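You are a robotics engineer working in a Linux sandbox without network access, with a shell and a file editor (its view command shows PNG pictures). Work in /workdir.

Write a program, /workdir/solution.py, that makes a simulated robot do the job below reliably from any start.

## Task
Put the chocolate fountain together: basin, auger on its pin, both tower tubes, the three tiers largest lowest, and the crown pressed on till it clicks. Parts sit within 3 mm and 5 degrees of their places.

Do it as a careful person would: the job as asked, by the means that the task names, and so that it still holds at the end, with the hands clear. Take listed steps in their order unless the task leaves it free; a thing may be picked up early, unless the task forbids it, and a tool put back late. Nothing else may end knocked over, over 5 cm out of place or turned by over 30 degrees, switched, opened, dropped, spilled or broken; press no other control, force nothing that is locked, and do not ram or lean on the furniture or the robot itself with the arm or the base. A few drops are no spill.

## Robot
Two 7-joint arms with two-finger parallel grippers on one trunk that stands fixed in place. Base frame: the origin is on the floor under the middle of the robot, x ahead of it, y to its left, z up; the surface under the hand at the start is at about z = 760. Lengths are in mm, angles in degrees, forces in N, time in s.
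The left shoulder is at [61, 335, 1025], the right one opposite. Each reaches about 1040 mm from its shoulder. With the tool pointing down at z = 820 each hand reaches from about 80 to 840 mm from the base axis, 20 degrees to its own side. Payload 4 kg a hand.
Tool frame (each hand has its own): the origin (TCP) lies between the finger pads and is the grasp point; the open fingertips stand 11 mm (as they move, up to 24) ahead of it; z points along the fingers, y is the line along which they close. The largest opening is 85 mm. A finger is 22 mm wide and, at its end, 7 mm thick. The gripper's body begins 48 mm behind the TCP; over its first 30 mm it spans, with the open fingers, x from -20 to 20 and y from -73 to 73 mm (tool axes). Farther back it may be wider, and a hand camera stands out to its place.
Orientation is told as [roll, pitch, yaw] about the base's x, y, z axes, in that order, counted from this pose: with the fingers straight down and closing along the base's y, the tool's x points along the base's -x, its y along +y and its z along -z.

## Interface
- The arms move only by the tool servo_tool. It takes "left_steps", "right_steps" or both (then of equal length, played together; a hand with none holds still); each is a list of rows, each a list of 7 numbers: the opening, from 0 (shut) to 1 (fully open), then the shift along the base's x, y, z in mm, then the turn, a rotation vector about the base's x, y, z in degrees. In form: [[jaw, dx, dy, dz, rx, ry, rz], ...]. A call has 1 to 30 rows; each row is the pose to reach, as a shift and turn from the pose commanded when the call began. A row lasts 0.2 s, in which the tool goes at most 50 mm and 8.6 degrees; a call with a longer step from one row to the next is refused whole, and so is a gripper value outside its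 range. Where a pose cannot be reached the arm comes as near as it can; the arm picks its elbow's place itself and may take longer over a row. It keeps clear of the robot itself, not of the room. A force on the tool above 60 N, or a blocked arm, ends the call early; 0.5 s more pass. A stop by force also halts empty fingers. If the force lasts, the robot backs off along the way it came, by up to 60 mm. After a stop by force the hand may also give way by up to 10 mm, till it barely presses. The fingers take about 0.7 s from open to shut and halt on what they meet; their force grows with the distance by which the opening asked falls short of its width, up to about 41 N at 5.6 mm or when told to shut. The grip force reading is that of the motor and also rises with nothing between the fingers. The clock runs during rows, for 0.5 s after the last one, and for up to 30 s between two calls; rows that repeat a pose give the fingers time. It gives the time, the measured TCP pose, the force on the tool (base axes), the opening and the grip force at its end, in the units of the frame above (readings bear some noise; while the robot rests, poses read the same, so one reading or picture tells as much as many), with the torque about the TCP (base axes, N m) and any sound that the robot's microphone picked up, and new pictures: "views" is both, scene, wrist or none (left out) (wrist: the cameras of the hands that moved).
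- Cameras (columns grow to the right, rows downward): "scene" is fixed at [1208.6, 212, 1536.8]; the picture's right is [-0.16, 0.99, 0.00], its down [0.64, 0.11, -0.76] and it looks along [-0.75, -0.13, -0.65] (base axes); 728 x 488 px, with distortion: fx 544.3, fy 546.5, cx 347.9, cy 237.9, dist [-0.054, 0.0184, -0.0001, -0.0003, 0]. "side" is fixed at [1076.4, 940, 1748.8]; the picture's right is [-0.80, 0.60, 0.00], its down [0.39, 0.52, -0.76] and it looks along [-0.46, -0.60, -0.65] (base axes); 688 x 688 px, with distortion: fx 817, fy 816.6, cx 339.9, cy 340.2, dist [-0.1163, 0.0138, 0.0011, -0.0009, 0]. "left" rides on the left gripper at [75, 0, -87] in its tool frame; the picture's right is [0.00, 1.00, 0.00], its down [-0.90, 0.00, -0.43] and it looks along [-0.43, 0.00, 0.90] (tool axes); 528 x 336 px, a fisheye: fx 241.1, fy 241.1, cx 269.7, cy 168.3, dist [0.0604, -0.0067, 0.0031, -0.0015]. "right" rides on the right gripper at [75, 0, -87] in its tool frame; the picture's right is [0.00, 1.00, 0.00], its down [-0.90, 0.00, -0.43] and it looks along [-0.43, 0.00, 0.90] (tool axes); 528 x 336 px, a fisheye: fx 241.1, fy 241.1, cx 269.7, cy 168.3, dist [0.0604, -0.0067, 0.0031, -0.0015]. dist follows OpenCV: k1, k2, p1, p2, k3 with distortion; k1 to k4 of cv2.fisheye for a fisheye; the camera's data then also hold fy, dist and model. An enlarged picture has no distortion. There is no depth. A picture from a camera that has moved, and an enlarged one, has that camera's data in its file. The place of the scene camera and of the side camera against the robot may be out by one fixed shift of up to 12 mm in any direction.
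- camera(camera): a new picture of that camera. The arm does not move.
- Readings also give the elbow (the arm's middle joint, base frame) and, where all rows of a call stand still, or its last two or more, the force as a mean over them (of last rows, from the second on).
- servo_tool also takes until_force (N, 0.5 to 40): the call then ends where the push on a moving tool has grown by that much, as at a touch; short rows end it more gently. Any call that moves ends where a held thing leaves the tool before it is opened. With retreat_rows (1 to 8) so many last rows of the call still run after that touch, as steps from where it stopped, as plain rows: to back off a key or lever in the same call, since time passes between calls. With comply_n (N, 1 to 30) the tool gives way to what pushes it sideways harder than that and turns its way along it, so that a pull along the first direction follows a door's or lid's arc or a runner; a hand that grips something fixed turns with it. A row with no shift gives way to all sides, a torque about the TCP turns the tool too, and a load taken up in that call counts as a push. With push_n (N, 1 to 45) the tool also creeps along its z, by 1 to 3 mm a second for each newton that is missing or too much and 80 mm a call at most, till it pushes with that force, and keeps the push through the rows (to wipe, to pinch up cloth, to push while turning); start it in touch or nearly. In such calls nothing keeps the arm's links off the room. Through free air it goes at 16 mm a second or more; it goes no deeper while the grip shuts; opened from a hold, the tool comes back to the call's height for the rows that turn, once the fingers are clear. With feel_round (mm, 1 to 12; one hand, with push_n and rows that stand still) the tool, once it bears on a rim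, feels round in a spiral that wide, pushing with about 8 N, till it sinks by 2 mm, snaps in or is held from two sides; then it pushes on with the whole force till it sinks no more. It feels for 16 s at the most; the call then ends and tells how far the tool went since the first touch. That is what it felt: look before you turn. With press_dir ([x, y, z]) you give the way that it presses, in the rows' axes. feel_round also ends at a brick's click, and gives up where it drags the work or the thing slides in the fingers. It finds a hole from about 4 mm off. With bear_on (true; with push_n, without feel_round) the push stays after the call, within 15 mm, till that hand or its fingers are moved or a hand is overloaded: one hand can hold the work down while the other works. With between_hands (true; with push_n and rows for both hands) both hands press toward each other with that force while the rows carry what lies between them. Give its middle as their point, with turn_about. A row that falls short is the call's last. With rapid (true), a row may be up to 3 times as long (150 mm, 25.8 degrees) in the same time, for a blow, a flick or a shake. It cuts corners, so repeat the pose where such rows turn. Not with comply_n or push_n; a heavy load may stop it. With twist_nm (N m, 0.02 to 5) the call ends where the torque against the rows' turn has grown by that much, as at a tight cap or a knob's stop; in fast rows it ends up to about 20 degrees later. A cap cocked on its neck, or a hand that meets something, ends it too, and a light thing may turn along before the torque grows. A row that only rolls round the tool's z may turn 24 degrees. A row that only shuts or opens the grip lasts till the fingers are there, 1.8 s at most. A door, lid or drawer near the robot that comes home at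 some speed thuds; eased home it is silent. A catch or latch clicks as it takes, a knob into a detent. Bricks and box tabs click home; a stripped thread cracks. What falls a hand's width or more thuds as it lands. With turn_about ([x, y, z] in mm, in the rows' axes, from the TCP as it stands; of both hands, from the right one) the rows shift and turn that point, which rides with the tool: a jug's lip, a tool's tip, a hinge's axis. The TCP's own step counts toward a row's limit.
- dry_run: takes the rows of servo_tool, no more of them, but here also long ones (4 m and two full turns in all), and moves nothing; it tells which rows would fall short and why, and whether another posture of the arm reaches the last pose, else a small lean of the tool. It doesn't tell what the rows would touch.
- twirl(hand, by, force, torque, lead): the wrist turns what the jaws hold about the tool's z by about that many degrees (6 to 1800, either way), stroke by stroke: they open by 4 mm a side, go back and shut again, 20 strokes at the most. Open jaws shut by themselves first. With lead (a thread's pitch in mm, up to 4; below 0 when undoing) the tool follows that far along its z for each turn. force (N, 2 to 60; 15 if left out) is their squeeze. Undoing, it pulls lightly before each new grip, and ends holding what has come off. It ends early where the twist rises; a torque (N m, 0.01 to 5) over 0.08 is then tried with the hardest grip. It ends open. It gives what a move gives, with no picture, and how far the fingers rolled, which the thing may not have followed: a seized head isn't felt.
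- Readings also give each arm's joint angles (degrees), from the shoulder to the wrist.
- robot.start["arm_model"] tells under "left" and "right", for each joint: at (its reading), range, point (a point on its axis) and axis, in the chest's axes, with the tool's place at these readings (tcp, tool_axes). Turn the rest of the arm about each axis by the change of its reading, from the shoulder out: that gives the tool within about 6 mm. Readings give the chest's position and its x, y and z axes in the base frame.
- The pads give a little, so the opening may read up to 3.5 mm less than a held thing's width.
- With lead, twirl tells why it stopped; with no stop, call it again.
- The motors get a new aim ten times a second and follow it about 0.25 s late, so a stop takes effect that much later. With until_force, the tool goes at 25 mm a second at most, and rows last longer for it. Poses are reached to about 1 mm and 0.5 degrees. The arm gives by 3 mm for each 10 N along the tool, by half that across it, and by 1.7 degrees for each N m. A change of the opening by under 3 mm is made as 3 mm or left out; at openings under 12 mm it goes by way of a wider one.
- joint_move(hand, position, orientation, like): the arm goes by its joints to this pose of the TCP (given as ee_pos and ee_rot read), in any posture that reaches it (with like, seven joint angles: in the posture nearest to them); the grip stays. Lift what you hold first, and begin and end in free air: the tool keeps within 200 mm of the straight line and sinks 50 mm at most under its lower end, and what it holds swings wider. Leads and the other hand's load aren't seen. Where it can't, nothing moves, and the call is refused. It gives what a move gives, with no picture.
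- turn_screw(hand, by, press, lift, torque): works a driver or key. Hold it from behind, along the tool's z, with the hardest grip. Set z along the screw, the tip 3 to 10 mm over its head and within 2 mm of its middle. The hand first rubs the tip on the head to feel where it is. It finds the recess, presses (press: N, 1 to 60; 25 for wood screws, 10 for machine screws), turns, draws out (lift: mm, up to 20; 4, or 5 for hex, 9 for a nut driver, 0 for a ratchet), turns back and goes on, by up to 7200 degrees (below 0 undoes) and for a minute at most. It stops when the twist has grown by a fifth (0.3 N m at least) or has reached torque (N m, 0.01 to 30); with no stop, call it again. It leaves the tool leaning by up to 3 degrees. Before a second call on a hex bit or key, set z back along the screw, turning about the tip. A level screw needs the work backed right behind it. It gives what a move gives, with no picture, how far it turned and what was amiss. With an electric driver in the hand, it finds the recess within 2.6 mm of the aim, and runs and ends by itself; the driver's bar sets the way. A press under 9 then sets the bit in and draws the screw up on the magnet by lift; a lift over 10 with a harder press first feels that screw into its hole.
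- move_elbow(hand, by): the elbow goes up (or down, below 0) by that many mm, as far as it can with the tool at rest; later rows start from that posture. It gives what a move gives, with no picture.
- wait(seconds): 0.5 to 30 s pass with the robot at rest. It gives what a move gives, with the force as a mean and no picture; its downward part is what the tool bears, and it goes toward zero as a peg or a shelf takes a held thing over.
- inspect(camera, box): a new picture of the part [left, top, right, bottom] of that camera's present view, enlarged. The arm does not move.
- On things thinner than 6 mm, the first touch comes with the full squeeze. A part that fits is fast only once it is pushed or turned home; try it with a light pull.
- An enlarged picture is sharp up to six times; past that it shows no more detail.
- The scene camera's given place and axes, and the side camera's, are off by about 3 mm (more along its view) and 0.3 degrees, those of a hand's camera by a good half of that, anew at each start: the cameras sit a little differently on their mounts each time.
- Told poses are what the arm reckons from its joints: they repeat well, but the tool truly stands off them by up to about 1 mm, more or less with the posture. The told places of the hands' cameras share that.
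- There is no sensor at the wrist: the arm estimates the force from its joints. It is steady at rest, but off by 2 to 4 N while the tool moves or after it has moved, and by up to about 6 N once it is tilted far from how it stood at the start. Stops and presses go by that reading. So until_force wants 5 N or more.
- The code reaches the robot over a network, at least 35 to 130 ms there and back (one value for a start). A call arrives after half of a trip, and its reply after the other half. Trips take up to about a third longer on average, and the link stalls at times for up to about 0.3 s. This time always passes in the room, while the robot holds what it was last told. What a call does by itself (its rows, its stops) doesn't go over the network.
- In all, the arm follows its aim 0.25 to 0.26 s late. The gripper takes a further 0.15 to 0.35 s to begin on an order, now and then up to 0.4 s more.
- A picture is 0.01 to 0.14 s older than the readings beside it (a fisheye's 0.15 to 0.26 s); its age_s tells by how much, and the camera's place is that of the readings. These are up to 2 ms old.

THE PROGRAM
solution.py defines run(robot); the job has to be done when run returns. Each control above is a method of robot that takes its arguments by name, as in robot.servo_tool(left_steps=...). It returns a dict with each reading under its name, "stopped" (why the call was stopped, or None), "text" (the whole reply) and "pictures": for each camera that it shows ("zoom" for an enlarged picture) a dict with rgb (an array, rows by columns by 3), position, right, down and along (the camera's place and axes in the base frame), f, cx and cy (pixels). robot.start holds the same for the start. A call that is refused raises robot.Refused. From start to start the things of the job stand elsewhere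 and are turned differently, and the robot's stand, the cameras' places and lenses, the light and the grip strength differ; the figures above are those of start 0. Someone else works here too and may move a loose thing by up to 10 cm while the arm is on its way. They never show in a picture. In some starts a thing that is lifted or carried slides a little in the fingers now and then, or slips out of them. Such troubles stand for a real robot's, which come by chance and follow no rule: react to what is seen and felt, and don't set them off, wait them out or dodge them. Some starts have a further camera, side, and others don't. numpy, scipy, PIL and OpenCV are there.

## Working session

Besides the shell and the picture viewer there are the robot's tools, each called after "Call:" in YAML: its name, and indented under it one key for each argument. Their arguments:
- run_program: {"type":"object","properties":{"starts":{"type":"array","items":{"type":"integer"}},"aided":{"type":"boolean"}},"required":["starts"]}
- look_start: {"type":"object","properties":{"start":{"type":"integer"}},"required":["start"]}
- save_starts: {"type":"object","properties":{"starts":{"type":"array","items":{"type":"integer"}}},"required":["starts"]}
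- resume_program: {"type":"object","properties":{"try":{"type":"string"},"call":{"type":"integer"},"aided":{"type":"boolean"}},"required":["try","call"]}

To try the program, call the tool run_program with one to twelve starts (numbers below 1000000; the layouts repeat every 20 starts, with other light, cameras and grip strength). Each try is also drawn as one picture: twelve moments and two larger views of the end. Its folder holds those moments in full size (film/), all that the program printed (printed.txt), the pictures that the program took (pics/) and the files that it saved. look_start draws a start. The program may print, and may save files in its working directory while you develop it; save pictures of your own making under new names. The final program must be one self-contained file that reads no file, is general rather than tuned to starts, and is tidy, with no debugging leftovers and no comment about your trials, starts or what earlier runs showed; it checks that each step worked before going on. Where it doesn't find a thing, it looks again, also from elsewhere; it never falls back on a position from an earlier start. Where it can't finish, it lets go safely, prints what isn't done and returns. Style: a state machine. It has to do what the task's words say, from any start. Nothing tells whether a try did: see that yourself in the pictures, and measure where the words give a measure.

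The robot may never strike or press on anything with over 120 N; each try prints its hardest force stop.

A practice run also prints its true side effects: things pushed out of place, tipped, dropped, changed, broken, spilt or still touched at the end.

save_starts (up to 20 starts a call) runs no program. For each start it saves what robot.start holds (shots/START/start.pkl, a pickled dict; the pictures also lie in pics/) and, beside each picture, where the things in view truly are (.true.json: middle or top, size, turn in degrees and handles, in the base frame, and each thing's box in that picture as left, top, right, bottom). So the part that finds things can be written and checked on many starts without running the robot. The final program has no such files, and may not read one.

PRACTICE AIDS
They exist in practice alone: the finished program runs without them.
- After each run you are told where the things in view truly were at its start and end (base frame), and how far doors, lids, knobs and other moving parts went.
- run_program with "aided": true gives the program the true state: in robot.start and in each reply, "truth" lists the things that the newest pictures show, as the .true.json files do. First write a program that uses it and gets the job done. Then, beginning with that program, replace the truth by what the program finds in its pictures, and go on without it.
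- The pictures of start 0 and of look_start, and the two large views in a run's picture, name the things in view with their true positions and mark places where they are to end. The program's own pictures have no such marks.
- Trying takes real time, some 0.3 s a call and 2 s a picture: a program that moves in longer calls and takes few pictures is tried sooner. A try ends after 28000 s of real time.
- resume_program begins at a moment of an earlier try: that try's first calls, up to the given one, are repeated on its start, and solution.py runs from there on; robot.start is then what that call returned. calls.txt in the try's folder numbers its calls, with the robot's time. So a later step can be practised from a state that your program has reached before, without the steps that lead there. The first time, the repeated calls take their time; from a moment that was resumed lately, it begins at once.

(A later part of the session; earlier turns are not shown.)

```bash
cd /workdir; cat src/7_job.py
```

```text
# ---------------------------------------------------------------------------- the job

def rests(shape):
    """Sets of poses in which a loose part may be found."""
    if not shape.slender:
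        return [[standing()]]
    return [[standing(), standing(TABLE + STAND)], [lying(shape, yaw) for yaw in range(0, 360, 10)]]


def measure(view, shape, guess, others, reach=8):
    """The pose of a loose part near the guess, and how many times over it matches well enough."""
    middle = guess.to_world(UP * shape.height / 2)
    spins = range(0, 360, 20) if shape is AUGER else [0]
    if guess.upright:
        levels = [TABLE, TABLE + STAND] if shape.slender else [TABLE]
        poses = [Pose([*middle[:2], level]) for level in levels]
        spread, enough = [1.5, 1.5, 0.5, 0, 0, 10 * (shape is AUGER)], 0.45
    else:
        yaw = np.degrees(np.arctan2(guess.z[1], guess.z[0]))
        poses = [lying(shape, yaw + turn + end).shifted(middle * [1, 1, 0]) for turn in range(-8, 9, 4) for end in (0, 180)]
        spread, enough = [1.5, 1.5, 0.5, 0.5, 0.5, 3], 0.26
    guesses = [pose.nudged([0, 0, 0, 0, 0, spin]) for pose in poses for spin in spins]
    pose, match = fit([view], shape, guesses, level_grid(reach), spread, others, np.eye(3))
    return pose, match / enough


class Job:
    """The state machine: each state is a method that returns the next one."""

    TRIES = 5                   # for each part
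    ALL_ROUND = np.arange(0, 360, 30)

    def __init__(self, robot):
        self.arms = {side: Arm(robot, side) for side in SIDE}
        self.room = Room()
        self.todo = list(PARTS)
        self.tries = self.descents = 0
        self.calibrated = False
        self.axis = None        # the base's foot
        self.pin_yaw = 0.0
        self.arm = self.plan = self.held = self.picked_at = None

    def run(self):
        state = self.survey
        while state:
            try:
                state = state()
            except Trouble as trouble:
                print(f'{self.part.name if self.todo else "end"}: {trouble}')
                self.tries += 1
                state = self.recover if self.tries < self.TRIES + 2 else None
        print('Not done: ' + ', '.join(part.name for part in self.todo) if self.todo else 'The fountain is together.')

    @property
    def part(self):
        return self.todo[0]

    @property
    def built(self):
        return [part for part in PARTS if part not in self.todo]

    @property
    def watcher(self):
        return next(arm for arm in self.arms.values() if arm is not self.arm)

    @property
    def clicked(self):
        return self.part.shape is CROWN and any('snap' in arm.sounds for arm in self.arms.values())

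    def on_axis(self, point):
        return np.hypot(*(point - self.axis)[:2]) < 20

    def seat_of(self, part, yaw=0.0):
        return Pose(self.axis + UP * part.seat, rotation([0, 0, yaw]))

    def set_axis(self, point):
        self.axis = np.array([point[0], point[1], TABLE])
        self.room.things['base'] = (BASE, Pose(self.axis))
        self.room.things.update({part.name: (part.shape, self.seat_of(part)) for part in self.built})

    # ------------------------------------------------------------------ looking

    def park(self, arm):
        """Takes the hand aside, to where it has the tower in view if that has been found."""
        sign = SIDE[arm.side]
        if self.axis is None:
            pose = Pose([330, 430 * sign, 1090], hand_axes(30 * sign))
            arm.fly(pose, arm.kinematics.solve([pose])[0][0])
        else:
            arm.fly(*arm.lookout(self.axis + UP * 70, 50, -sign * np.array([60, 75, 90])))

    def use(self, arm):
        """Gives the work to this arm, and sends the other aside."""
        if arm is not self.arm:
            self.arm = arm
            self.park(self.watcher)
        return arm

    def arm_for(self, point):
        middle = 0 if self.axis is None else self.axis[1] / 2
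        return self.arms['left' if point[1] > middle + 20 else 'right']

    def close_look(self, shape, pose, arm=None):
        middle = pose.to_world(UP * shape.height / 2)
        arm = self.use(arm or self.arm_for(middle))
        arm.fly(*arm.lookout(middle, 20, self.ALL_ROUND))
        return arm.look_at(shape, pose, 22)

    def survey(self):
        """Looks over the whole table, from other places each time, and finds what is still loose."""
        self.arm, views = None, []
        offset = np.array([(0, 0), (-35, 50), (30, -50)][self.tries % 3])
        for side, arm in self.arms.items():
            self.use(arm).set_jaw(85)
            for x, y, yaw, lean in ((350, 450, 30, 0), (350, 150, 10, 0), (560, 170, 10, -15), (560, 450, 30, -15),
                                    (660, 310, 20, -20), (560, 450, 180, 0), (560, 150, 180, 0)):
                pose = Pose([x + offset[0], (y + offset[1]) * SIDE[side], 1085], hand_axes(yaw * SIDE[side], lean))
                arm.fly(pose, arm.kinematics.solve([pose])[0][0])
                views.append((arm, arm.look()))
        self.find_base(Survey([view for _, view in views]))
        for arm, view in views:
            view.camera = view.hand @ arm.mount
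        survey = Survey([view for _, view in views])
        self.find_parts(survey)
        survey.layers.clear()
        self.room.take_hull(survey)
        return self.approach if self.part.name in self.room.things else self.search_tower

    def search_tower(self):
        """Looks for the part on the tower, in its seat or caught higher up."""
        part = self.part
        spins = self.pin_yaw + np.arange(0, 360, 30) if part.shape is AUGER else [0]
        guesses = [self.seat_of(part, spin).shifted(UP * rise) for rise in np.arange(0, self.clear_of_tower() + 2, 3) for spin in spins]
        view = self.close_look(part.shape, guesses[len(guesses) // 2])
        pose, match = fit([view], part.shape, guesses, level_grid(3), [1.5, 1.5, 2, 3, 3, 10], self.room.others(part.name))
        if match < 0.42:
            raise Trouble('it is nowhere to be seen')
        self.room.things[part.name] = (part.shape, pose)
        return self.verify if self.seated(pose) else self.approach

    def find_base(self, survey):
        shape, level = (BASIN, PARTS[0].seat) if self.built else (BASE, 0)
        for _, guess in survey.candidates(shape, [standing(TABLE + level)], 3):
            tower = [(part.shape, guess.shifted(UP * (part.seat - level))) for part in self.built[1:]]
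            pose, match = fit([self.close_look(shape, guess)], shape, [guess], level_grid(8), [2, 2, 3, 0, 0, 0], tower)
            if match > 0.5:
                self.set_axis(pose.p)
                if not self.calibrated:
                    self.set_axis(np.mean([self.calibrate(arm) for arm in self.arms.values()], 0))
                    self.calibrated = True
                return
        raise Trouble('the base is nowhere to be seen')

    def calibrate(self, arm):
        """Finds how the camera truly sits on the hand, and where the base is, from views all round it."""
        self.use(arm)
        base, views = Pose(self.axis), []
        for yaw, slant, distance in ((0, 20, 330), (0, 20, 230), (90, -30, 270), (180, 20, 230), (270, 10, 330)):
            pose, posture = arm.lookout(base.p + UP * 60, slant, (yaw + np.array([0, 20, 40])) * SIDE[arm.side], distance)
            arm.fly(pose, posture)
            arm.move(pose, until_force=10)
            views.append(arm.look_at(BASE, base, 8))
            views[-1].doubt = 1.0

        def place(q, view):
            return view.camera @ view.camera.nudged(q[:6]).inverse() @ base.shifted(q[6:])

        q, match = align([(view, *visible_outline(view, BASE, base)) for view in views], place,
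                         [2.5, 2.5, 2.5, 0.25, 0.25, 0.25, 3, 3, 0.5], ROUGH + FINE)
        if match < 0.55:
            raise Trouble('the views of the base do not agree')
        arm.mount = arm.mount.nudged(q[:6])
        for view in views:
            view.camera, view.doubt = view.hand @ arm.mount, 0.0
        base = base.shifted(q[6:])
        pins = [fit([view], PIN, [base.nudged([0, 0, 0, 0, 0, yaw]) for yaw in range(0, 90, 10)],
                    grid(*np.eye(3)[:2], 1, 0.5), [0.5, 0.5, 0, 0, 0, 6]) for view in views]
        self.pin_yaw = np.degrees(np.angle(sum(match * np.exp(4j * np.radians(pin.yaw)) for pin, match in pins))) / 4
        return base.p

    def find_parts(self, survey):
        """Goes over the likely places with a close look at each, until every loose part is found."""
        for part in self.todo:
            self.room.things.pop(part.name, None)
        seen = []
        for count in (2, 6):
            for kind in (0, 1):
                likely = [(score, part, pose) for part in self.todo if part.name not in self.room.things
                          for poses in rests(part.shape)[kind:kind + 1]
                          for score, pose in survey.candidates(part.shape, poses, count + 2)]
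                for score, part, guess in sorted(likely, key=lambda entry: -entry[0]):
                    middle = guess.to_world(UP * part.shape.height / 2)
                    taken = any(np.hypot(*(middle - pose.to_world(UP * shape.height / 2))[:2]) < shape.radius
                                for shape, pose in self.room.things.values())
                    tried = any(k == kind and np.hypot(*(middle - point)[:2]) < 6 for k, point in seen)
                    if part.name in self.room.things or taken or tried or score < (0.42, 0.8)[kind] - 0.04 * (count - 2):
                        continue
                    seen.append((kind, middle))
                    self.identify(part.shape, guess)

    def identify(self, shape, guess):
        """Notes which of the missing parts, if any, is at the guess."""
        try:
            view = self.close_look(shape, guess)
        except Trouble:
            return
        middle = guess.to_world(UP * shape.height / 2)
        found = [(*measure(view, part.shape, Pose(middle - guess.z * part.shape.height / 2, guess.axes), self.room.others()), part)
                 for part in self.todo if part.name not in self.room.things and (guess.upright or part.side_grips)]
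        pose, match, part = max(found, key=lambda entry: entry[1])
        if match > 1:
            self.room.things[part.name] = (part.shape, pose)

    def still_there(self, arm):
        """Measures the part afresh from where the hand is, and gives the pose in which to take it."""
        shape, pose = self.room.things[self.part.name]
        turns = [0] if pose.upright else [-4, 0, 4]
        middle = Pose(pose.to_world(UP * shape.height / 2))
        guesses = [middle.nudged([0, 0, 0, 0, 0, turn]) @ middle.inverse() @ pose for turn in turns]
        pose, match = fit([arm.look_at(shape, pose)], shape, guesses, level_grid(5),
                          [1.5, 1.5, 0.5, 0, 0, 2 * (shape.slender)], self.room.others(self.part.name), np.eye(3))
        if match < (0.33 if pose.upright else 0.2):
            raise Trouble('it is no longer where it was')
        self.room.things[self.part.name] = (shape, pose)
        return pose @ self.plan.hand

    # ------------------------------------------------------------------ taking a part

    def cheapest(self, grips, goals, rise):
        """The best plan of both arms; one that reaches over into the other's half counts for less."""
        near = self.arm_for(self.room.things[self.part.name][1].p)
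        plans = [plan for arm in self.arms.values() if goals for plan in plans_for(arm, self.part, grips, self.room, goals, rise)]
        return min(plans, key=lambda plan: plan.cost + 60 * (plan.arm is not near), default=None)

    def choose_plan(self):
        """Straight to the tower if there is room for the grip which that takes, and else to a free spot first."""
        part = self.part
        pose = self.room.things[part.name][1]
        grips = part.grips if pose.upright else part.side_grips
        seats = [self.seat_of(part, self.pin_yaw + yaw) for yaw in range(0, 360, 90 if part.shape is AUGER else 15)]
        plan = self.cheapest(grips, seats, self.clear_of_tower() + 25)
        if (plan is None or plan.cramped > 60) and not self.on_axis(pose.p) and self.tries < self.TRIES:
            spots = [Pose(spot, rotation([0, 0, yaw])) for spot in self.room.free_spots(part) for yaw in range(0, 360, 45)]
            aside = self.cheapest(grips + part.spare_grips * pose.upright, spots, 40)
            if aside and (plan is None or aside.cramped + 30 < plan.cramped):
                plan, aside.aside = aside, True
        if plan is None:
            raise Trouble('neither hand can take it')
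        return plan

    def approach(self):
        """Chooses hand and grip, and brings the open hand to just above the part."""
        if self.part.name not in self.room.things:
            return self.survey
        self.plan = self.choose_plan()
        arm = self.use(self.plan.arm)
        arm.fly(self.room.things[self.part.name][1] @ self.plan.hand, self.plan.pick_posture)
        arm.set_jaw(85)
        arm.move(self.still_there(arm).shifted(UP * 70), step=25)
        return self.grasp

    def grasp(self):
        arm, grip = self.arm, self.plan.grip
        pick = self.still_there(arm)
        arm.set_jaw(self.plan.opening)
        arm.move(pick.shifted(UP * 45))
        if arm.slide(pick, 10, until_force=7):
            self.room.blocked.append(pick)
            raise Trouble('the fingers met something on their way down to it')
        if arm.pose.gap_to(self.still_there(arm))[0] > 4:
            raise Trouble('it is not between the fingers')
        arm.set_jaw(0)
        shape, pose = self.room.things[self.part.name]
        self.descents = 0
        self.held, self.picked_at = arm.pose.inverse() @ pose, arm.pose
        if abs(arm.opening - grip.width) > 4:
            raise Trouble(f'the fingers hold {arm.opening:.0f} mm and not {grip.width:.0f}')
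        if pose.upright and pose.p[2] < TABLE + STAND / 2:
            self.room.cleared.append((np.array([*pose.p[:2], TABLE]), shape.radius))
        return self.carry

    def holds(self):
        self.arm.settle()
        return self.arm.opening > self.plan.grip.width - 5

    def load(self):
        """Points all over the hand and what it holds, in the tool frame."""
        return np.vstack([hand_points(self.plan.grip.width), self.held.to_world(self.part.shape.surface)])

    def hand_for(self, rise):
        """The hand's pose that holds the part that far over its seat."""
        return self.seat_of(self.part, self.plan.goal.yaw).shifted(UP * rise) @ self.held.inverse()

    def clear_of_tower(self):
        """How far over its seat the part is clear of the tower's top."""
        return max([BASE.height] + [part.seat + part.shape.height for part in self.built]) - self.part.seat

    def transport(self, goal, then, posture):
        """Takes the held part up and across to the goal, from where the hand can go on to the next."""
        arm = self.arm
        up, over, goal = self.room.way_across(arm, goal, self.load(), self.part.name)
        straight = arm.can_follow([up, over, goal, then])
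        arm.move(up, step=25)
        if straight:
            arm.move(over)
        else:
            arm.swing(over, arm.kinematics.solve([over], [posture])[0][0])
        arm.move(goal, step=20)

    def lift_off_tower(self):
        if self.on_axis(self.arm.pose.to_world(self.held.p)):
            self.arm.back_off(max(0, self.clear_of_tower() + 25 - self.height_over_seat()))

    def set_down(self):
        """Lowers the held part until it stands on something, and lets go of it."""
        arm = self.arm
        drop = (arm.pose @ self.held).to_world(self.part.shape.surface)[:, 2].min() - TABLE
        arm.slide(arm.pose.shifted(-UP * (drop + 10)), 8, until_force=6)
        self.room.things[self.part.name] = (self.part.shape, arm.pose @ self.held)
        self.let_go()

    def carry(self):
        """Lifts the part, out from under what may overhang it, and takes it to the tower or the free spot."""
        arm = self.arm
        self.lift_off_tower()
        lifted = arm.pose.shifted(UP * 8)
        shift = self.room.way_up(lifted, self.load(), self.part.name)
        arm.move(lifted, lifted.shifted(shift) if shift.any() else lifted.shifted(UP * 20), step=8)
        self.picked_at = self.picked_at.shifted(shift)
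        if self.plan.aside:
            goal = self.plan.goal @ self.held.inverse()
            self.transport(goal.shifted(UP * 30), goal, self.plan.place_posture)
            self.set_down()
            self.tries += 1
            return self.approach
        self.transport(self.hand_for(self.clear_of_tower() + 25), self.hand_for(-8), self.plan.place_posture)
        return self.line_up

    # ------------------------------------------------------------------ putting it on

    def side_view(self, shape, pose):
        """What the other hand sees of the shape, past the working hand."""
        view = self.watcher.look_at(shape, pose)
        view.in_the_way.append((self.arm.pose, self.arm.opening))
        return view

    def check_tower(self):
        """Has the other hand see that the tower is still there, follows it, and tells how far off that hand sees it."""
        name = 'basin' if self.built else 'base'
        shape, pose = self.room.things[name]
        others = self.room.others(name, self.part.name) + [(self.part.shape, self.arm.pose @ self.held)]
        found, match = fit([self.side_view(shape, pose)], shape, [pose], level_grid(8), [2, 2, 0.5, 0, 0, 0], others)
        if match < 0.25:
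            raise Trouble('the tower is no longer where it was')
        if np.linalg.norm(found.p - pose.p) < 4:
            return found.p - pose.p
        self.set_axis(found.p)
        return np.zeros(3)

    def check_grip(self, error):
        """Sees with both hands' cameras how the part sits in the fingers now."""
        arm, shape = self.arm, self.part.shape
        pads, pose = arm.pose @ Pose(self.plan.grip.point), arm.pose @ self.held
        views = [arm.look_at(shape, pose), self.side_view(shape, pose)]
        views[1].camera, views[1].doubt = views[1].camera.shifted(-error), 0.7
        plane, spread = (arm.pose.axes[:, 0], arm.pose.z), [1.5, 0.7, 1.5, 0.3, 1.5, 2]
        swung = [pads.nudged([0, 0, 0, 0, tilt, 0]) @ pads.inverse() @ pose for tilt in range(-24, 25, 4)]
        firm = fit(views, shape, [pose], grid(*plane, 1), spread, axes=arm.pose.axes)
        slid = fit(views, shape, swung, grid(*plane, 12, 1.2), spread, axes=arm.pose.axes)
        pose, match = slid if slid[1] > firm[1] + 0.04 else firm
        if match < 0.33:
            raise Trouble('it sits badly in the fingers')
        self.held = arm.pose.inverse() @ pose

    def check_hold(self):
        if not self.holds():
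            raise Trouble('it has slipped out of the fingers')

    def line_up(self):
        self.check_hold()
        self.check_grip(self.check_tower())
        self.arm.move(self.hand_for(self.clear_of_tower() + 8), step=15)
        return self.lower

    def height_over_seat(self):
        return self.arm.pose.to_world(self.held.p)[2] - self.seat_of(self.part).p[2]

    def sink(self):
        """Lets the part down until it meets something, and tells whether that is its seat."""
        self.arm.slide(self.arm.pose.shifted(-UP * (self.height_over_seat() + 8)), 8, until_force=8)
        self.check_hold()
        return self.height_over_seat() < 2.5 or self.clicked

    def lower(self):
        """Lets the part down, feels for the way on where it stops too soon, and lifts it for a new look if that fails."""
        arm = self.arm
        if self.sink():
            return self.release
        for _ in range(2):
            arm.play([arm.row(arm.pose)] * 2, push_n=9, feel_round=4, press_dir=[0, 0, -1])
            if self.sink():
                return self.release
        self.descents += 1
        if self.descents == 3:
            raise Trouble(f'it stops {self.height_over_seat():.0f} mm short of its seat')
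        self.lift_off_tower()
        if self.part.shape is AUGER:
            self.plan.goal = self.plan.goal.nudged([0, 0, 0, 0, 0, (6, -12)[self.descents - 1]])
        return self.line_up

    def let_go(self):
        self.arm.set_jaw(max(self.arm.opening, self.plan.grip.width) + 14)
        self.held = None
        self.arm.back_off(30)

    def release(self):
        self.room.things[self.part.name] = (self.part.shape, self.arm.pose @ self.held)
        self.let_go()
        self.arm.move(self.arm.pose.shifted(UP * max(self.clear_of_tower(), 10)), step=20)
        return self.verify

    def seated(self, pose):
        off = pose.p - self.seat_of(self.part).p
        return np.hypot(*off[:2]) < 2.8 and abs(off[2]) < 2.8 and angle_between(pose.z, UP) < 4

    def verify(self):
        """Looks whether the part sits in its place."""
        part, arm = self.part, self.arm
        seat = self.seat_of(part, self.room.things[part.name][1].yaw)
        arm.rise()
        arm.set_jaw(85)
        view = self.close_look(part.shape, seat, arm)
        pose, match = fit([view], part.shape, [seat], level_grid(3), [1.5, 1.5, 2, 1.5, 1.5, 3], self.room.others(part.name))
        self.room.things[part.name] = (part.shape, pose)
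        if match < 0.3 or not self.seated(pose):
            raise Trouble('it does not sit in its place')
        return self.press if part.shape is CROWN and not self.clicked else self.next_part

    def press(self):
        """Lays the fingers flat across the crown and presses, a little harder each time, till it clicks."""
        crown = Pose(self.room.things[self.part.name][1].p)
        poses = [crown @ FLAT_ON_CROWN.hand(spin) for spin in range(0, 360, 15)]
        crowding = self.room.crowding(poses, hand_points(FLAT_ON_CROWN.width), self.part.name)
        ways = [(cost + crowded + 20 * (arm is not self.arm), arm, pose, posture) for arm in self.arms.values()
                for pose, crowded, posture, cost in zip(poses, crowding, *arrivals(arm, poses, 130))]
        _, arm, pose, posture = min(ways, key=lambda way: way[0])
        self.use(arm).fly(pose, posture)
        arm.set_jaw(FLAT_ON_CROWN.width)
        arm.move(pose.shifted(UP * 15), step=25)
        if not arm.slide(pose.shifted(-UP * 8), 4, until_force=8):
            raise Trouble('the fingers do not meet it')
        for force in (15, 25, 35, 45):
            if not self.clicked:
                arm.play([arm.row(arm.pose)] * 12, push_n=force, press_dir=[0, 0, -1])
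        for _ in range(3):
            if not self.clicked and arm.force[2] < 52:
                arm.slide(arm.pose.shifted(-UP * 1.5), 0.5)
        arm.back_off(40)
        if not self.clicked:
            raise Trouble('it has not clicked')
        return self.verify

    def next_part(self):
        self.todo.pop(0)
        self.tries = 0
        for arm in self.arms.values():
            arm.sounds = ''
        return self.approach if self.todo else self.finish

    # ------------------------------------------------------------------ ending and mending

    def take_back(self):
        """Brings the held part back over where it was taken, if the hand can get there."""
        arm = self.arm
        try:
            if np.hypot(*(arm.pose.p - self.picked_at.p)[:2]) > 5:
                self.lift_off_tower()
                self.transport(self.picked_at.shifted(UP * 30), self.picked_at, self.plan.pick_posture)
        except Trouble as trouble:
            print(f'{self.part.name}: {trouble}')

    def recover(self):
        """Frees the hand, putting back what it holds, and starts over on the part or gives up."""
        if self.held is not None and self.holds():
            self.take_back()
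            self.set_down()
        elif self.held is not None:
            self.let_go()
        for arm in self.arms.values():
            arm.rise()
        return self.survey if self.todo and self.tries < self.TRIES else self.finish

    def finish(self):
        for arm in self.arms.values():
            self.park(arm)


def run(robot):
    Job(robot).run()
```

```bash
cd /workdir; cat src/2b_hand.py src/2c_parts.py src/3_vision.py
```

```text
def fingertip(opening):
    """How far the fingertips stand ahead of the TCP."""
    return -32.75 + np.sqrt(57.15 ** 2 - ((opening - 12) / 2) ** 2)


def hand_boxes(opening):
    """The fingers and the palm as boxes in the tool frame: rows of lowest and highest corner."""
    tip, y = fingertip(opening), opening / 2
    finger = np.array([[[-11, y, tip - 38], [11, y + 7.5, tip]],
                       [[-11, y + 6, tip - 46], [11, y + 14, tip - 6]],
                       [[-20, y - 4, tip - 60], [20, y + 31, tip - 38]],
                       [[-20, 0, -98], [20, max(y + 31, 64), tip - 58]]])
    other = np.sort(finger * [1, -1, 1], axis=1)
    return np.vstack([finger, other, [[[-38, -42, -105], [38, 42, -68]], [[-20, -42, -70], [20, 42, -48]]]])


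def hand_hides(opening, points, eye):
    """Which of the points the hand hides from the eye (all in the tool frame)."""
    rays = points - eye + 1e-9
    hidden = np.zeros(points.shape[:-1], bool)
    for low, high in hand_boxes(opening):
        a, b = (low - 1 - eye) / rays, (high + 1 - eye) / rays
        enter, leave = np.minimum(a, b).max(-1), np.maximum(a, b).min(-1)
        hidden |= (enter < leave) & (enter < 1) & (leave > 0)
    return hidden


WRIST_BOXES = np.array([[[-38, -38, -260], [38, 38, -105]], [[-55, -25, -122], [-28, 25, -87]],
                        [[38, -15, -125], [98, 15, -87]], [[30, -46, -167], [76, 46, -143]],
                        [[-55, -60, -365], [55, 60, -260]]])


@cache
def hand_points(opening):
    """Points all over the hand and wrist, in the tool frame."""
    points = []
    for low, high in np.vstack([hand_boxes(opening), WRIST_BOXES]):
        spacing = 7 if high[2] > -30 else 18
        counts = np.int32(np.ceil((high - low) / spacing)) + 1
        cells = np.indices(counts).reshape(3, -1).T
        outside = ((cells == 0) | (cells == counts - 1)).any(1)
        points.append(low + (high - low) * cells[outside] / (counts - 1))
    return np.vstack(points)


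def square(half, height):
    corners = [(half, half), (-half, half), (-half, -half), (half, -half)]
    return [segment([*a, height], [*b, height], 0.8) for a, b in zip(corners, corners[1:] + corners[:1])]


class Dome(Shape):
    """A tier: a dome that carries a neck, with a hub that reaches down inside it."""

    def __init__(self, radius, neck, bore, shoulder, hub, height):
        wide = 1.03 * radius
        a = np.linspace(np.arccos(radius / wide), np.arccos(neck / wide), 61)
        high = shoulder / np.ptp(np.sin(a))
        self.curve = np.stack([wide * np.cos(a), high * (np.sin(a) - np.sin(a[0]))], 1)
        self.normals = np.stack([high * np.cos(a), wide * np.sin(a)], 1)
        outside = self.curve[::10]
        section = [*outside, (neck, height), (bore, height), (bore, hub), (neck, hub), *(outside[::-1] - [2, 2]).clip(0)]
        super().__init__(section, [(radius, 0), (neck, height), (bore, height)], [(neck, shoulder + 2, height)], [(bore, hub)])

    def contours(self, eye):
        outward = circle(self.radius, 0)[0] / self.radius
        facing = (self.normals[:, 0] * ((outward @ eye)[:, None] - self.curve[:, 0])
                  + self.normals[:, 1] * (eye[2] - self.curve[:, 1]))
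        first = (facing > 0).argmax(1)
        points, normals = (outward * rows[first, :1] + UP * rows[first, 1:] for rows in (self.curve, self.normals))
        return super().contours(eye) + [(points[first > 3], unit(np.cross(normals, eye - points))[first > 3])]


class Screw(Shape):
    """The auger: a hub, a shaft and a flight that starts and ends on the x side, square to its socket."""

    FLIGHT, PITCH, START, TURNS = 11.5, 18.92, 26.2, 5

    def __init__(self):
        a = np.linspace(0, 2 * np.pi * self.TURNS, 36 * self.TURNS)
        helix = np.stack([self.FLIGHT * np.cos(a), self.FLIGHT * np.sin(a), self.START + self.PITCH * a / (2 * np.pi)], 1)
        end = helix[-1, 2]
        super().__init__([(0, 0), (9.25, 0), (9.25, 22), (4, 28), (4, 138.6), (2.6, 140), (0, 140)],
                         [(9.25, 0), (4, 138.6), (2.6, 140)], [(9.25, 0, 22), (4, end, 138)], [],
                         [(helix, unit(np.gradient(helix, axis=0))), segment([5, 0, end], [11, 0, end], 0.5)])
        self.radius = self.FLIGHT
        self.envelope = np.vstack([self.section[:3], [(self.FLIGHT, self.START), (self.FLIGHT, end), (4, end)], self.section[4:]])

    def contains(self, points):
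        x, y, z = np.moveaxis(points, -1, 0)
        off = wrap(z - self.START - self.PITCH * np.arctan2(y, x) / (2 * np.pi), self.PITCH)
        turns = (z - off - self.START) / self.PITCH
        flight = (np.hypot(x, y) < self.FLIGHT - 0.4) & (abs(off + 0.6) < 0.5) & (turns > 0) & (turns < self.TURNS)
        return flight | super().contains(points)


BASE = Shape([(0, 0), (70, 0), (66.1, 46), (63, 50), (12, 50), (12, 64), (10, 66), (3, 66), (3, 84), (0, 84)],
             [(63, 50.5), (66.1, 46.5), (10, 66.5), (12, 64.5)])
PIN = Shape([(0, 0), (3, 0), (3, 84), (0, 84)], [], other_edges=square(2.6, 84))
BASIN = Shape([(12.4, 0), (60, 0), (83.6, 21.5), (83.6, 36), (80.4, 36), (80.4, 21), (58.6, 2.7), (15.5, 2.7),
               (15.5, 14.7), (12.4, 14.7)],
              [(83.6, 36), (80.4, 36), (58.6, 2.7), (14.4, 14.7), (12.4, 14.7)], fine_rings=[(83.6, 21.5), (80.4, 21)])
AUGER = Screw()
WIDE_TUBE = Shape([(16.2, 0), (19, 0), (19, 46), (23, 46), (23, 50), (19, 50), (19, 75), (18.2, 76), (17.2, 76), (16.2, 75)],
                  [(19, 0), (23, 46), (23, 50), (19, 50), (19.1, 75), (18.2, 76), (16.2, 75)],
                  [(19, 0, 46), (23, 46, 50), (19, 50, 75)], [(17.2, 76), (16.3, 0)])
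NARROW_TUBE = Shape([(12.6, 0), (15.5, 0), (15.5, 14), (19, 14), (19, 24), (15.5, 24), (15.5, 86), (14.5, 88), (12.6, 88)],
                    [(15.5, 0), (19, 14), (19, 24.2), (15.5, 24.2), (14.5, 88), (12.6, 88)],
                    [(15.5, 0, 14), (19, 14, 24), (15.5, 24, 86)], [(15.3, 86), (12.6, 0)])
LARGE_TIER = Dome(58, 22.8, 19.6, 23, 18, 38)
MEDIUM_TIER = Dome(46, 19.2, 16.1, 16.5, 14.5, 41)
SMALL_TIER = Dome(34.9, 19.2, 16.1, 14, 12.2, 35)
CROWN = Shape([(15.8, 0), (18.8, 0), (18.8, 13), (26.8, 20.3), (26.1, 22), (15.7, 14.5)],
              [(26.1, 22), (15.7, 14.5), (18.8, 0)], [(18.8, 0, 13)], [(26.7, 20.3), (15.9, 0)])


@dataclass(frozen=True)
class Grip:
    """The hand leans from the part's axis, and the axis crosses a point of the pads at that height."""

    width: float
    height: float
    lean: float = 0.0
    across: float = 0.0         # the point of the pads: along the tool's x, and back from the tips
    back: float = 0.0

    @property
    def point(self):
        return np.array([self.across, 0, fingertip(self.width) - self.back])

    def hand(self, spin):
        """The hand's pose in the part's frame."""
        axes = hand_axes(spin, self.lean)
        return Pose(UP * self.height - axes @ self.point, axes)


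@dataclass(frozen=True, eq=False)
class Part:
    name: str
    shape: Shape
    seat: float                 # height of its foot over the base's foot, once it is in place
    grips: tuple                # for when it stands, the best first
    side_grips: tuple = ()      # for when it lies
    spare_grips: tuple = ()     # only fit for setting it down elsewhere


def leaning(width, height):
    """A grip that leaves the axis free above the part, so that the tower can pass by the palm."""
    return Grip(width, height, 45, -11)


def from_the_side(width, height, depth):
    """Grips for a part that lies: the pads keep above that height and reach that deep past its axis."""
    grips = []
    for lean in (60, 75, 90, -60, -75):
        cos, sin = np.cos(np.radians(lean)), abs(np.sin(np.radians(lean)))
        back = (depth - 11 * cos) / sin
        grips.append(Grip(width, height + 11 * sin + back * cos, lean, 0, back))
    return tuple(grips)


PARTS = (Part('basin', BASIN, 50, (Grip(31, 4.5),)),
         Part('auger', AUGER, 66, (Grip(8, 122.5), leaning(8, 122.5)), from_the_side(8, 122.5, 8.5)),
         Part('wide tube', WIDE_TUBE, 53, (leaning(38, 52.5),), from_the_side(38, 52.5, 14), (Grip(38, 54),)),
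         Part('narrow tube', NARROW_TUBE, 115, (Grip(31, 57), leaning(31, 55)),
              from_the_side(31, 48, 11.5) + from_the_side(31, 27, 12) + from_the_side(38, 16, 13)),
         Part('large tier', LARGE_TIER, 87, (leaning(46, 22),), (), (Grip(46, 24),)),
         Part('medium tier', MEDIUM_TIER, 126, (Grip(38, 22), leaning(38, 20))),
         Part('small tier', SMALL_TIER, 156, (Grip(38, 18), leaning(38, 17))),
         Part('crown', CROWN, 192.5, (Grip(54, 9), Grip(54, 13, 25, 0, 4))))
FLAT_ON_CROWN = Grip(39, CROWN.height + 11, 89, 0, 14)      # the fingers' sides lie across its rim


# ---------------------------------------------------------------------------- pictures

def edge_field(image, blur):
    """Squared colour gradient as a vector at twice its angle, so that its sign drops out."""
    smooth = cv2.GaussianBlur(np.float32(image), (0, 0), blur)
    gx = cv2.Sobel(smooth, -1, 1, 0, scale=1 / 8)
    gy = cv2.Sobel(smooth, -1, 0, 1, scale=1 / 8)
    return np.dstack([(gx * gx - gy * gy).mean(2), (2 * gx * gy).mean(2)])


def levelled(edges, faint):
    """The edge field with all edges well above the faint ones made equally strong."""
    return edges / (np.linalg.norm(edges, axis=-1, keepdims=True) + faint ** 2)


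def doubled(normals):
    x, y = normals[..., 0], normals[..., 1]
    return np.stack([x * x - y * y, 2 * x * y], -1)


def sample(image, uv):
    return cv2.remap(image, np.float32(uv), None, cv2.INTER_LINEAR)


class View:
    """One picture of a hand camera, with the hand as it stood."""

    def __init__(self, picture, camera, hand, opening):
        self.picture = picture
        self.camera = camera
        self.hand = hand
        self.in_the_way = [(hand, opening)]
        self.doubt = 0.0        # how far its place may be out against other views
        self.shrunk = {}

    @cached_property
    def edges(self):
        return edge_field(self.picture['rgb'], 1.1)

    def coarse_edges(self, shrink):
        if shrink not in self.shrunk:
            small = cv2.resize(self.picture['rgb'], None, fx=shrink, fy=shrink, interpolation=cv2.INTER_AREA)
            self.shrunk[shrink] = levelled(edge_field(small, 0.7), 3.0)
        return self.shrunk[shrink]

    def project(self, points):
        pic = self.picture
        local = self.camera.to_local(points)
        off_axis = np.hypot(local[..., 0], local[..., 1]) + 1e-9
        if pic.get('model') == 'fisheye':
            angle = np.minimum(np.arctan2(off_axis, local[..., 2]), 1.5)
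            scale = angle * np.polyval([*pic['dist'][::-1], 1], angle ** 2) / off_axis
        else:
            scale = 1 / np.maximum(local[..., 2], 1)
        return local[..., :2] * scale[..., None] * [pic['f'], pic.get('fy', pic['f'])] + [pic['cx'], pic['cy']]

    def pixels_per_mm(self, point):
        return self.picture['f'] / np.linalg.norm(point - self.camera.p)

    def normals(self, points, directions):
        along = unit(self.project(points + 0.1 * directions) - self.project(points))
        return along[:, ::-1] * [1, -1]

    def shows(self, points):
        """Which points lie in the picture and clear of the hands."""
        uv = self.project(points)
        shown = ((uv > 3) & (uv < np.array(self.picture['rgb'].shape[1::-1]) - 4)).all(-1)
        for hand, opening in self.in_the_way:
            shown &= ~hand_hides(opening, hand.to_local(points), hand.to_local(self.camera.p))
        return shown

    def nearest_edges(self, uv, normals, width):
        """For each point: how far along its normal the edges near it lie, and how clear they are."""
        step = max(0.5, width / 6)
        offsets = step * np.arange(-np.ceil(3 * width / step) - 1, np.ceil(3 * width / step) + 2)
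        found = sample(self.edges, uv[:, None] + offsets[:, None] * normals[:, None])
        along = np.maximum((found * doubled(normals)[:, None]).sum(-1), 0)
        before, at, after = along[:, :-2], along[:, 1:-1], along[:, 2:]
        clarity = (at / (np.linalg.norm(found[:, 1:-1], axis=-1) + 1e-6)) ** 3 * at / (at + 4)
        where = offsets[1:-1] + step * np.clip((after - before) / (2 * (2 * at - before - after) + 1e-6), -0.5, 0.5)
        weight = ((at > before) & (at >= after)) * clarity * np.exp(-0.5 * (where / width) ** 2)
        return (weight * where).sum(1) / (weight.sum(1) + 1e-9), weight.max(1)


def visible_outline(view, shape, pose, others=()):
    """The shape's edges that the view should show, in the shape's frame."""
    points, directions = shape.outline(pose.to_local(view.camera.p))
    world = pose.to_world(points)
    shown = view.shows(world)
    for body, at in [(shape, pose), *others]:
        shown[shown] = ~body.hides(at.to_local(world[shown]), at.to_local(view.camera.p))
    return points[shown], directions[shown]


def align(traces, place, spread, widths):
    """Finds the q that lays edge points on the pictures' edges, and tells how well they lie.

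    traces holds (view, points, directions), place(q, view) gives the points' frame, spread is how
    far each number of q is thought to be from zero, and widths how far to search in each round.
    """
    traces = [trace for trace in traces if len(trace[1])]
    spread = np.maximum(np.array(spread, float), 1e-4)
    q, match = np.zeros(len(spread)), [np.zeros(1)]
    for width in widths:
        stiffness, pull, match = np.diag(spread ** -2), -q / spread ** 2, []
        for view, points, directions in traces:
            pose = place(q, view)
            world = pose.to_world(points)
            scale = view.pixels_per_mm(world.mean(0))
            uv, normals = view.project(world), view.normals(world, directions @ pose.axes.T)
            offset, weight = view.nearest_edges(uv, normals, max(min(width, 1 + 2 * view.doubt) * scale, 0.7))
            moved = np.array([view.project(place(q + 0.01 * e, view).to_world(points)) for e in np.eye(len(q))])
            slope = ((moved - uv) * normals).sum(-1) / (0.01 * scale)
            stiffness += 2 * (slope * weight) @ slope.T
            pull += 2 * (slope * weight) @ (offset / scale)
            match.append(weight)
        q = q + np.linalg.solve(stiffness, pull)
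    return q, float(np.concatenate(match or [np.zeros(1)]).mean())


def shift_scores(traces, pose, shifts):
    """Roughly how well the edge points lie on the pictures' edges after each of the shifts."""
    total, count = np.zeros(len(shifts)), 1
    for view, points, directions in traces:
        if len(points):
            world = pose.to_world(points)
            shrink = 1 / np.ceil(view.pixels_per_mm(world.mean(0)) / 2)
            uv = (view.project(world + shifts[:, None]) + 0.5) * shrink - 0.5
            found = sample(view.coarse_edges(shrink), uv)
            total += (found * doubled(view.normals(world, directions @ pose.axes.T))).sum((1, 2))
            count += len(points)
    return total / count


def grid(first, second, reach, step=1.0):
    """Shifts along two directions, out to the reach."""
    steps = np.arange(-reach, reach + step / 2, step)
    return (steps[:, None, None] * first + steps[:, None] * second).reshape(-1, 3)


def level_grid(reach):
    return grid(*np.eye(3)[:2], reach)


ROUGH = (3.0, 3.0, 3.0, 2.0, 2.0, 1.5)
FINE = (1.0, 1.0, 0.7, 0.7, 0.5, 0.5, 0.35, 0.35, 0.35)


def fit(views, shape, guesses, shifts, spread, others=(), axes=None, tries=6):
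    """The pose near one of the guesses at which the shape's edges match the views best, and the match (0 to 1).

    spread is the doubt that the shifts leave: three shifts and three turns, in these axes or the shape's own.
    """
    def traces(pose):
        return [(view, *visible_outline(view, shape, pose, others)) for view in views]

    starts = []
    for guess in guesses:
        scores = shift_scores(traces(guess), guess, shifts)
        for _ in range(3):
            best = scores.argmax()
            starts.append((scores[best], guess.shifted(shifts[best])))
            scores[np.linalg.norm(shifts - shifts[best], axis=1) < 2.5] = -1
    results = []
    for score, start in sorted(starts, key=lambda s: -s[0])[:tries]:
        if score > -1:
            middle = Pose(start.to_world(UP * shape.height / 2), start.axes if axes is None else axes)

            def place(q, view=None, middle=middle, rest=middle.inverse() @ start):
                return (middle.nudged(q[:6]) @ rest).shifted(q[6:] * (view.doubt if view else 0))

            q, match = align(traces(start), place, [*spread, 1, 1, 1], ROUGH * any(view.doubt for view in views) + FINE)
            results.append((place(q), match))
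    return max(results, key=lambda result: result[1])
```

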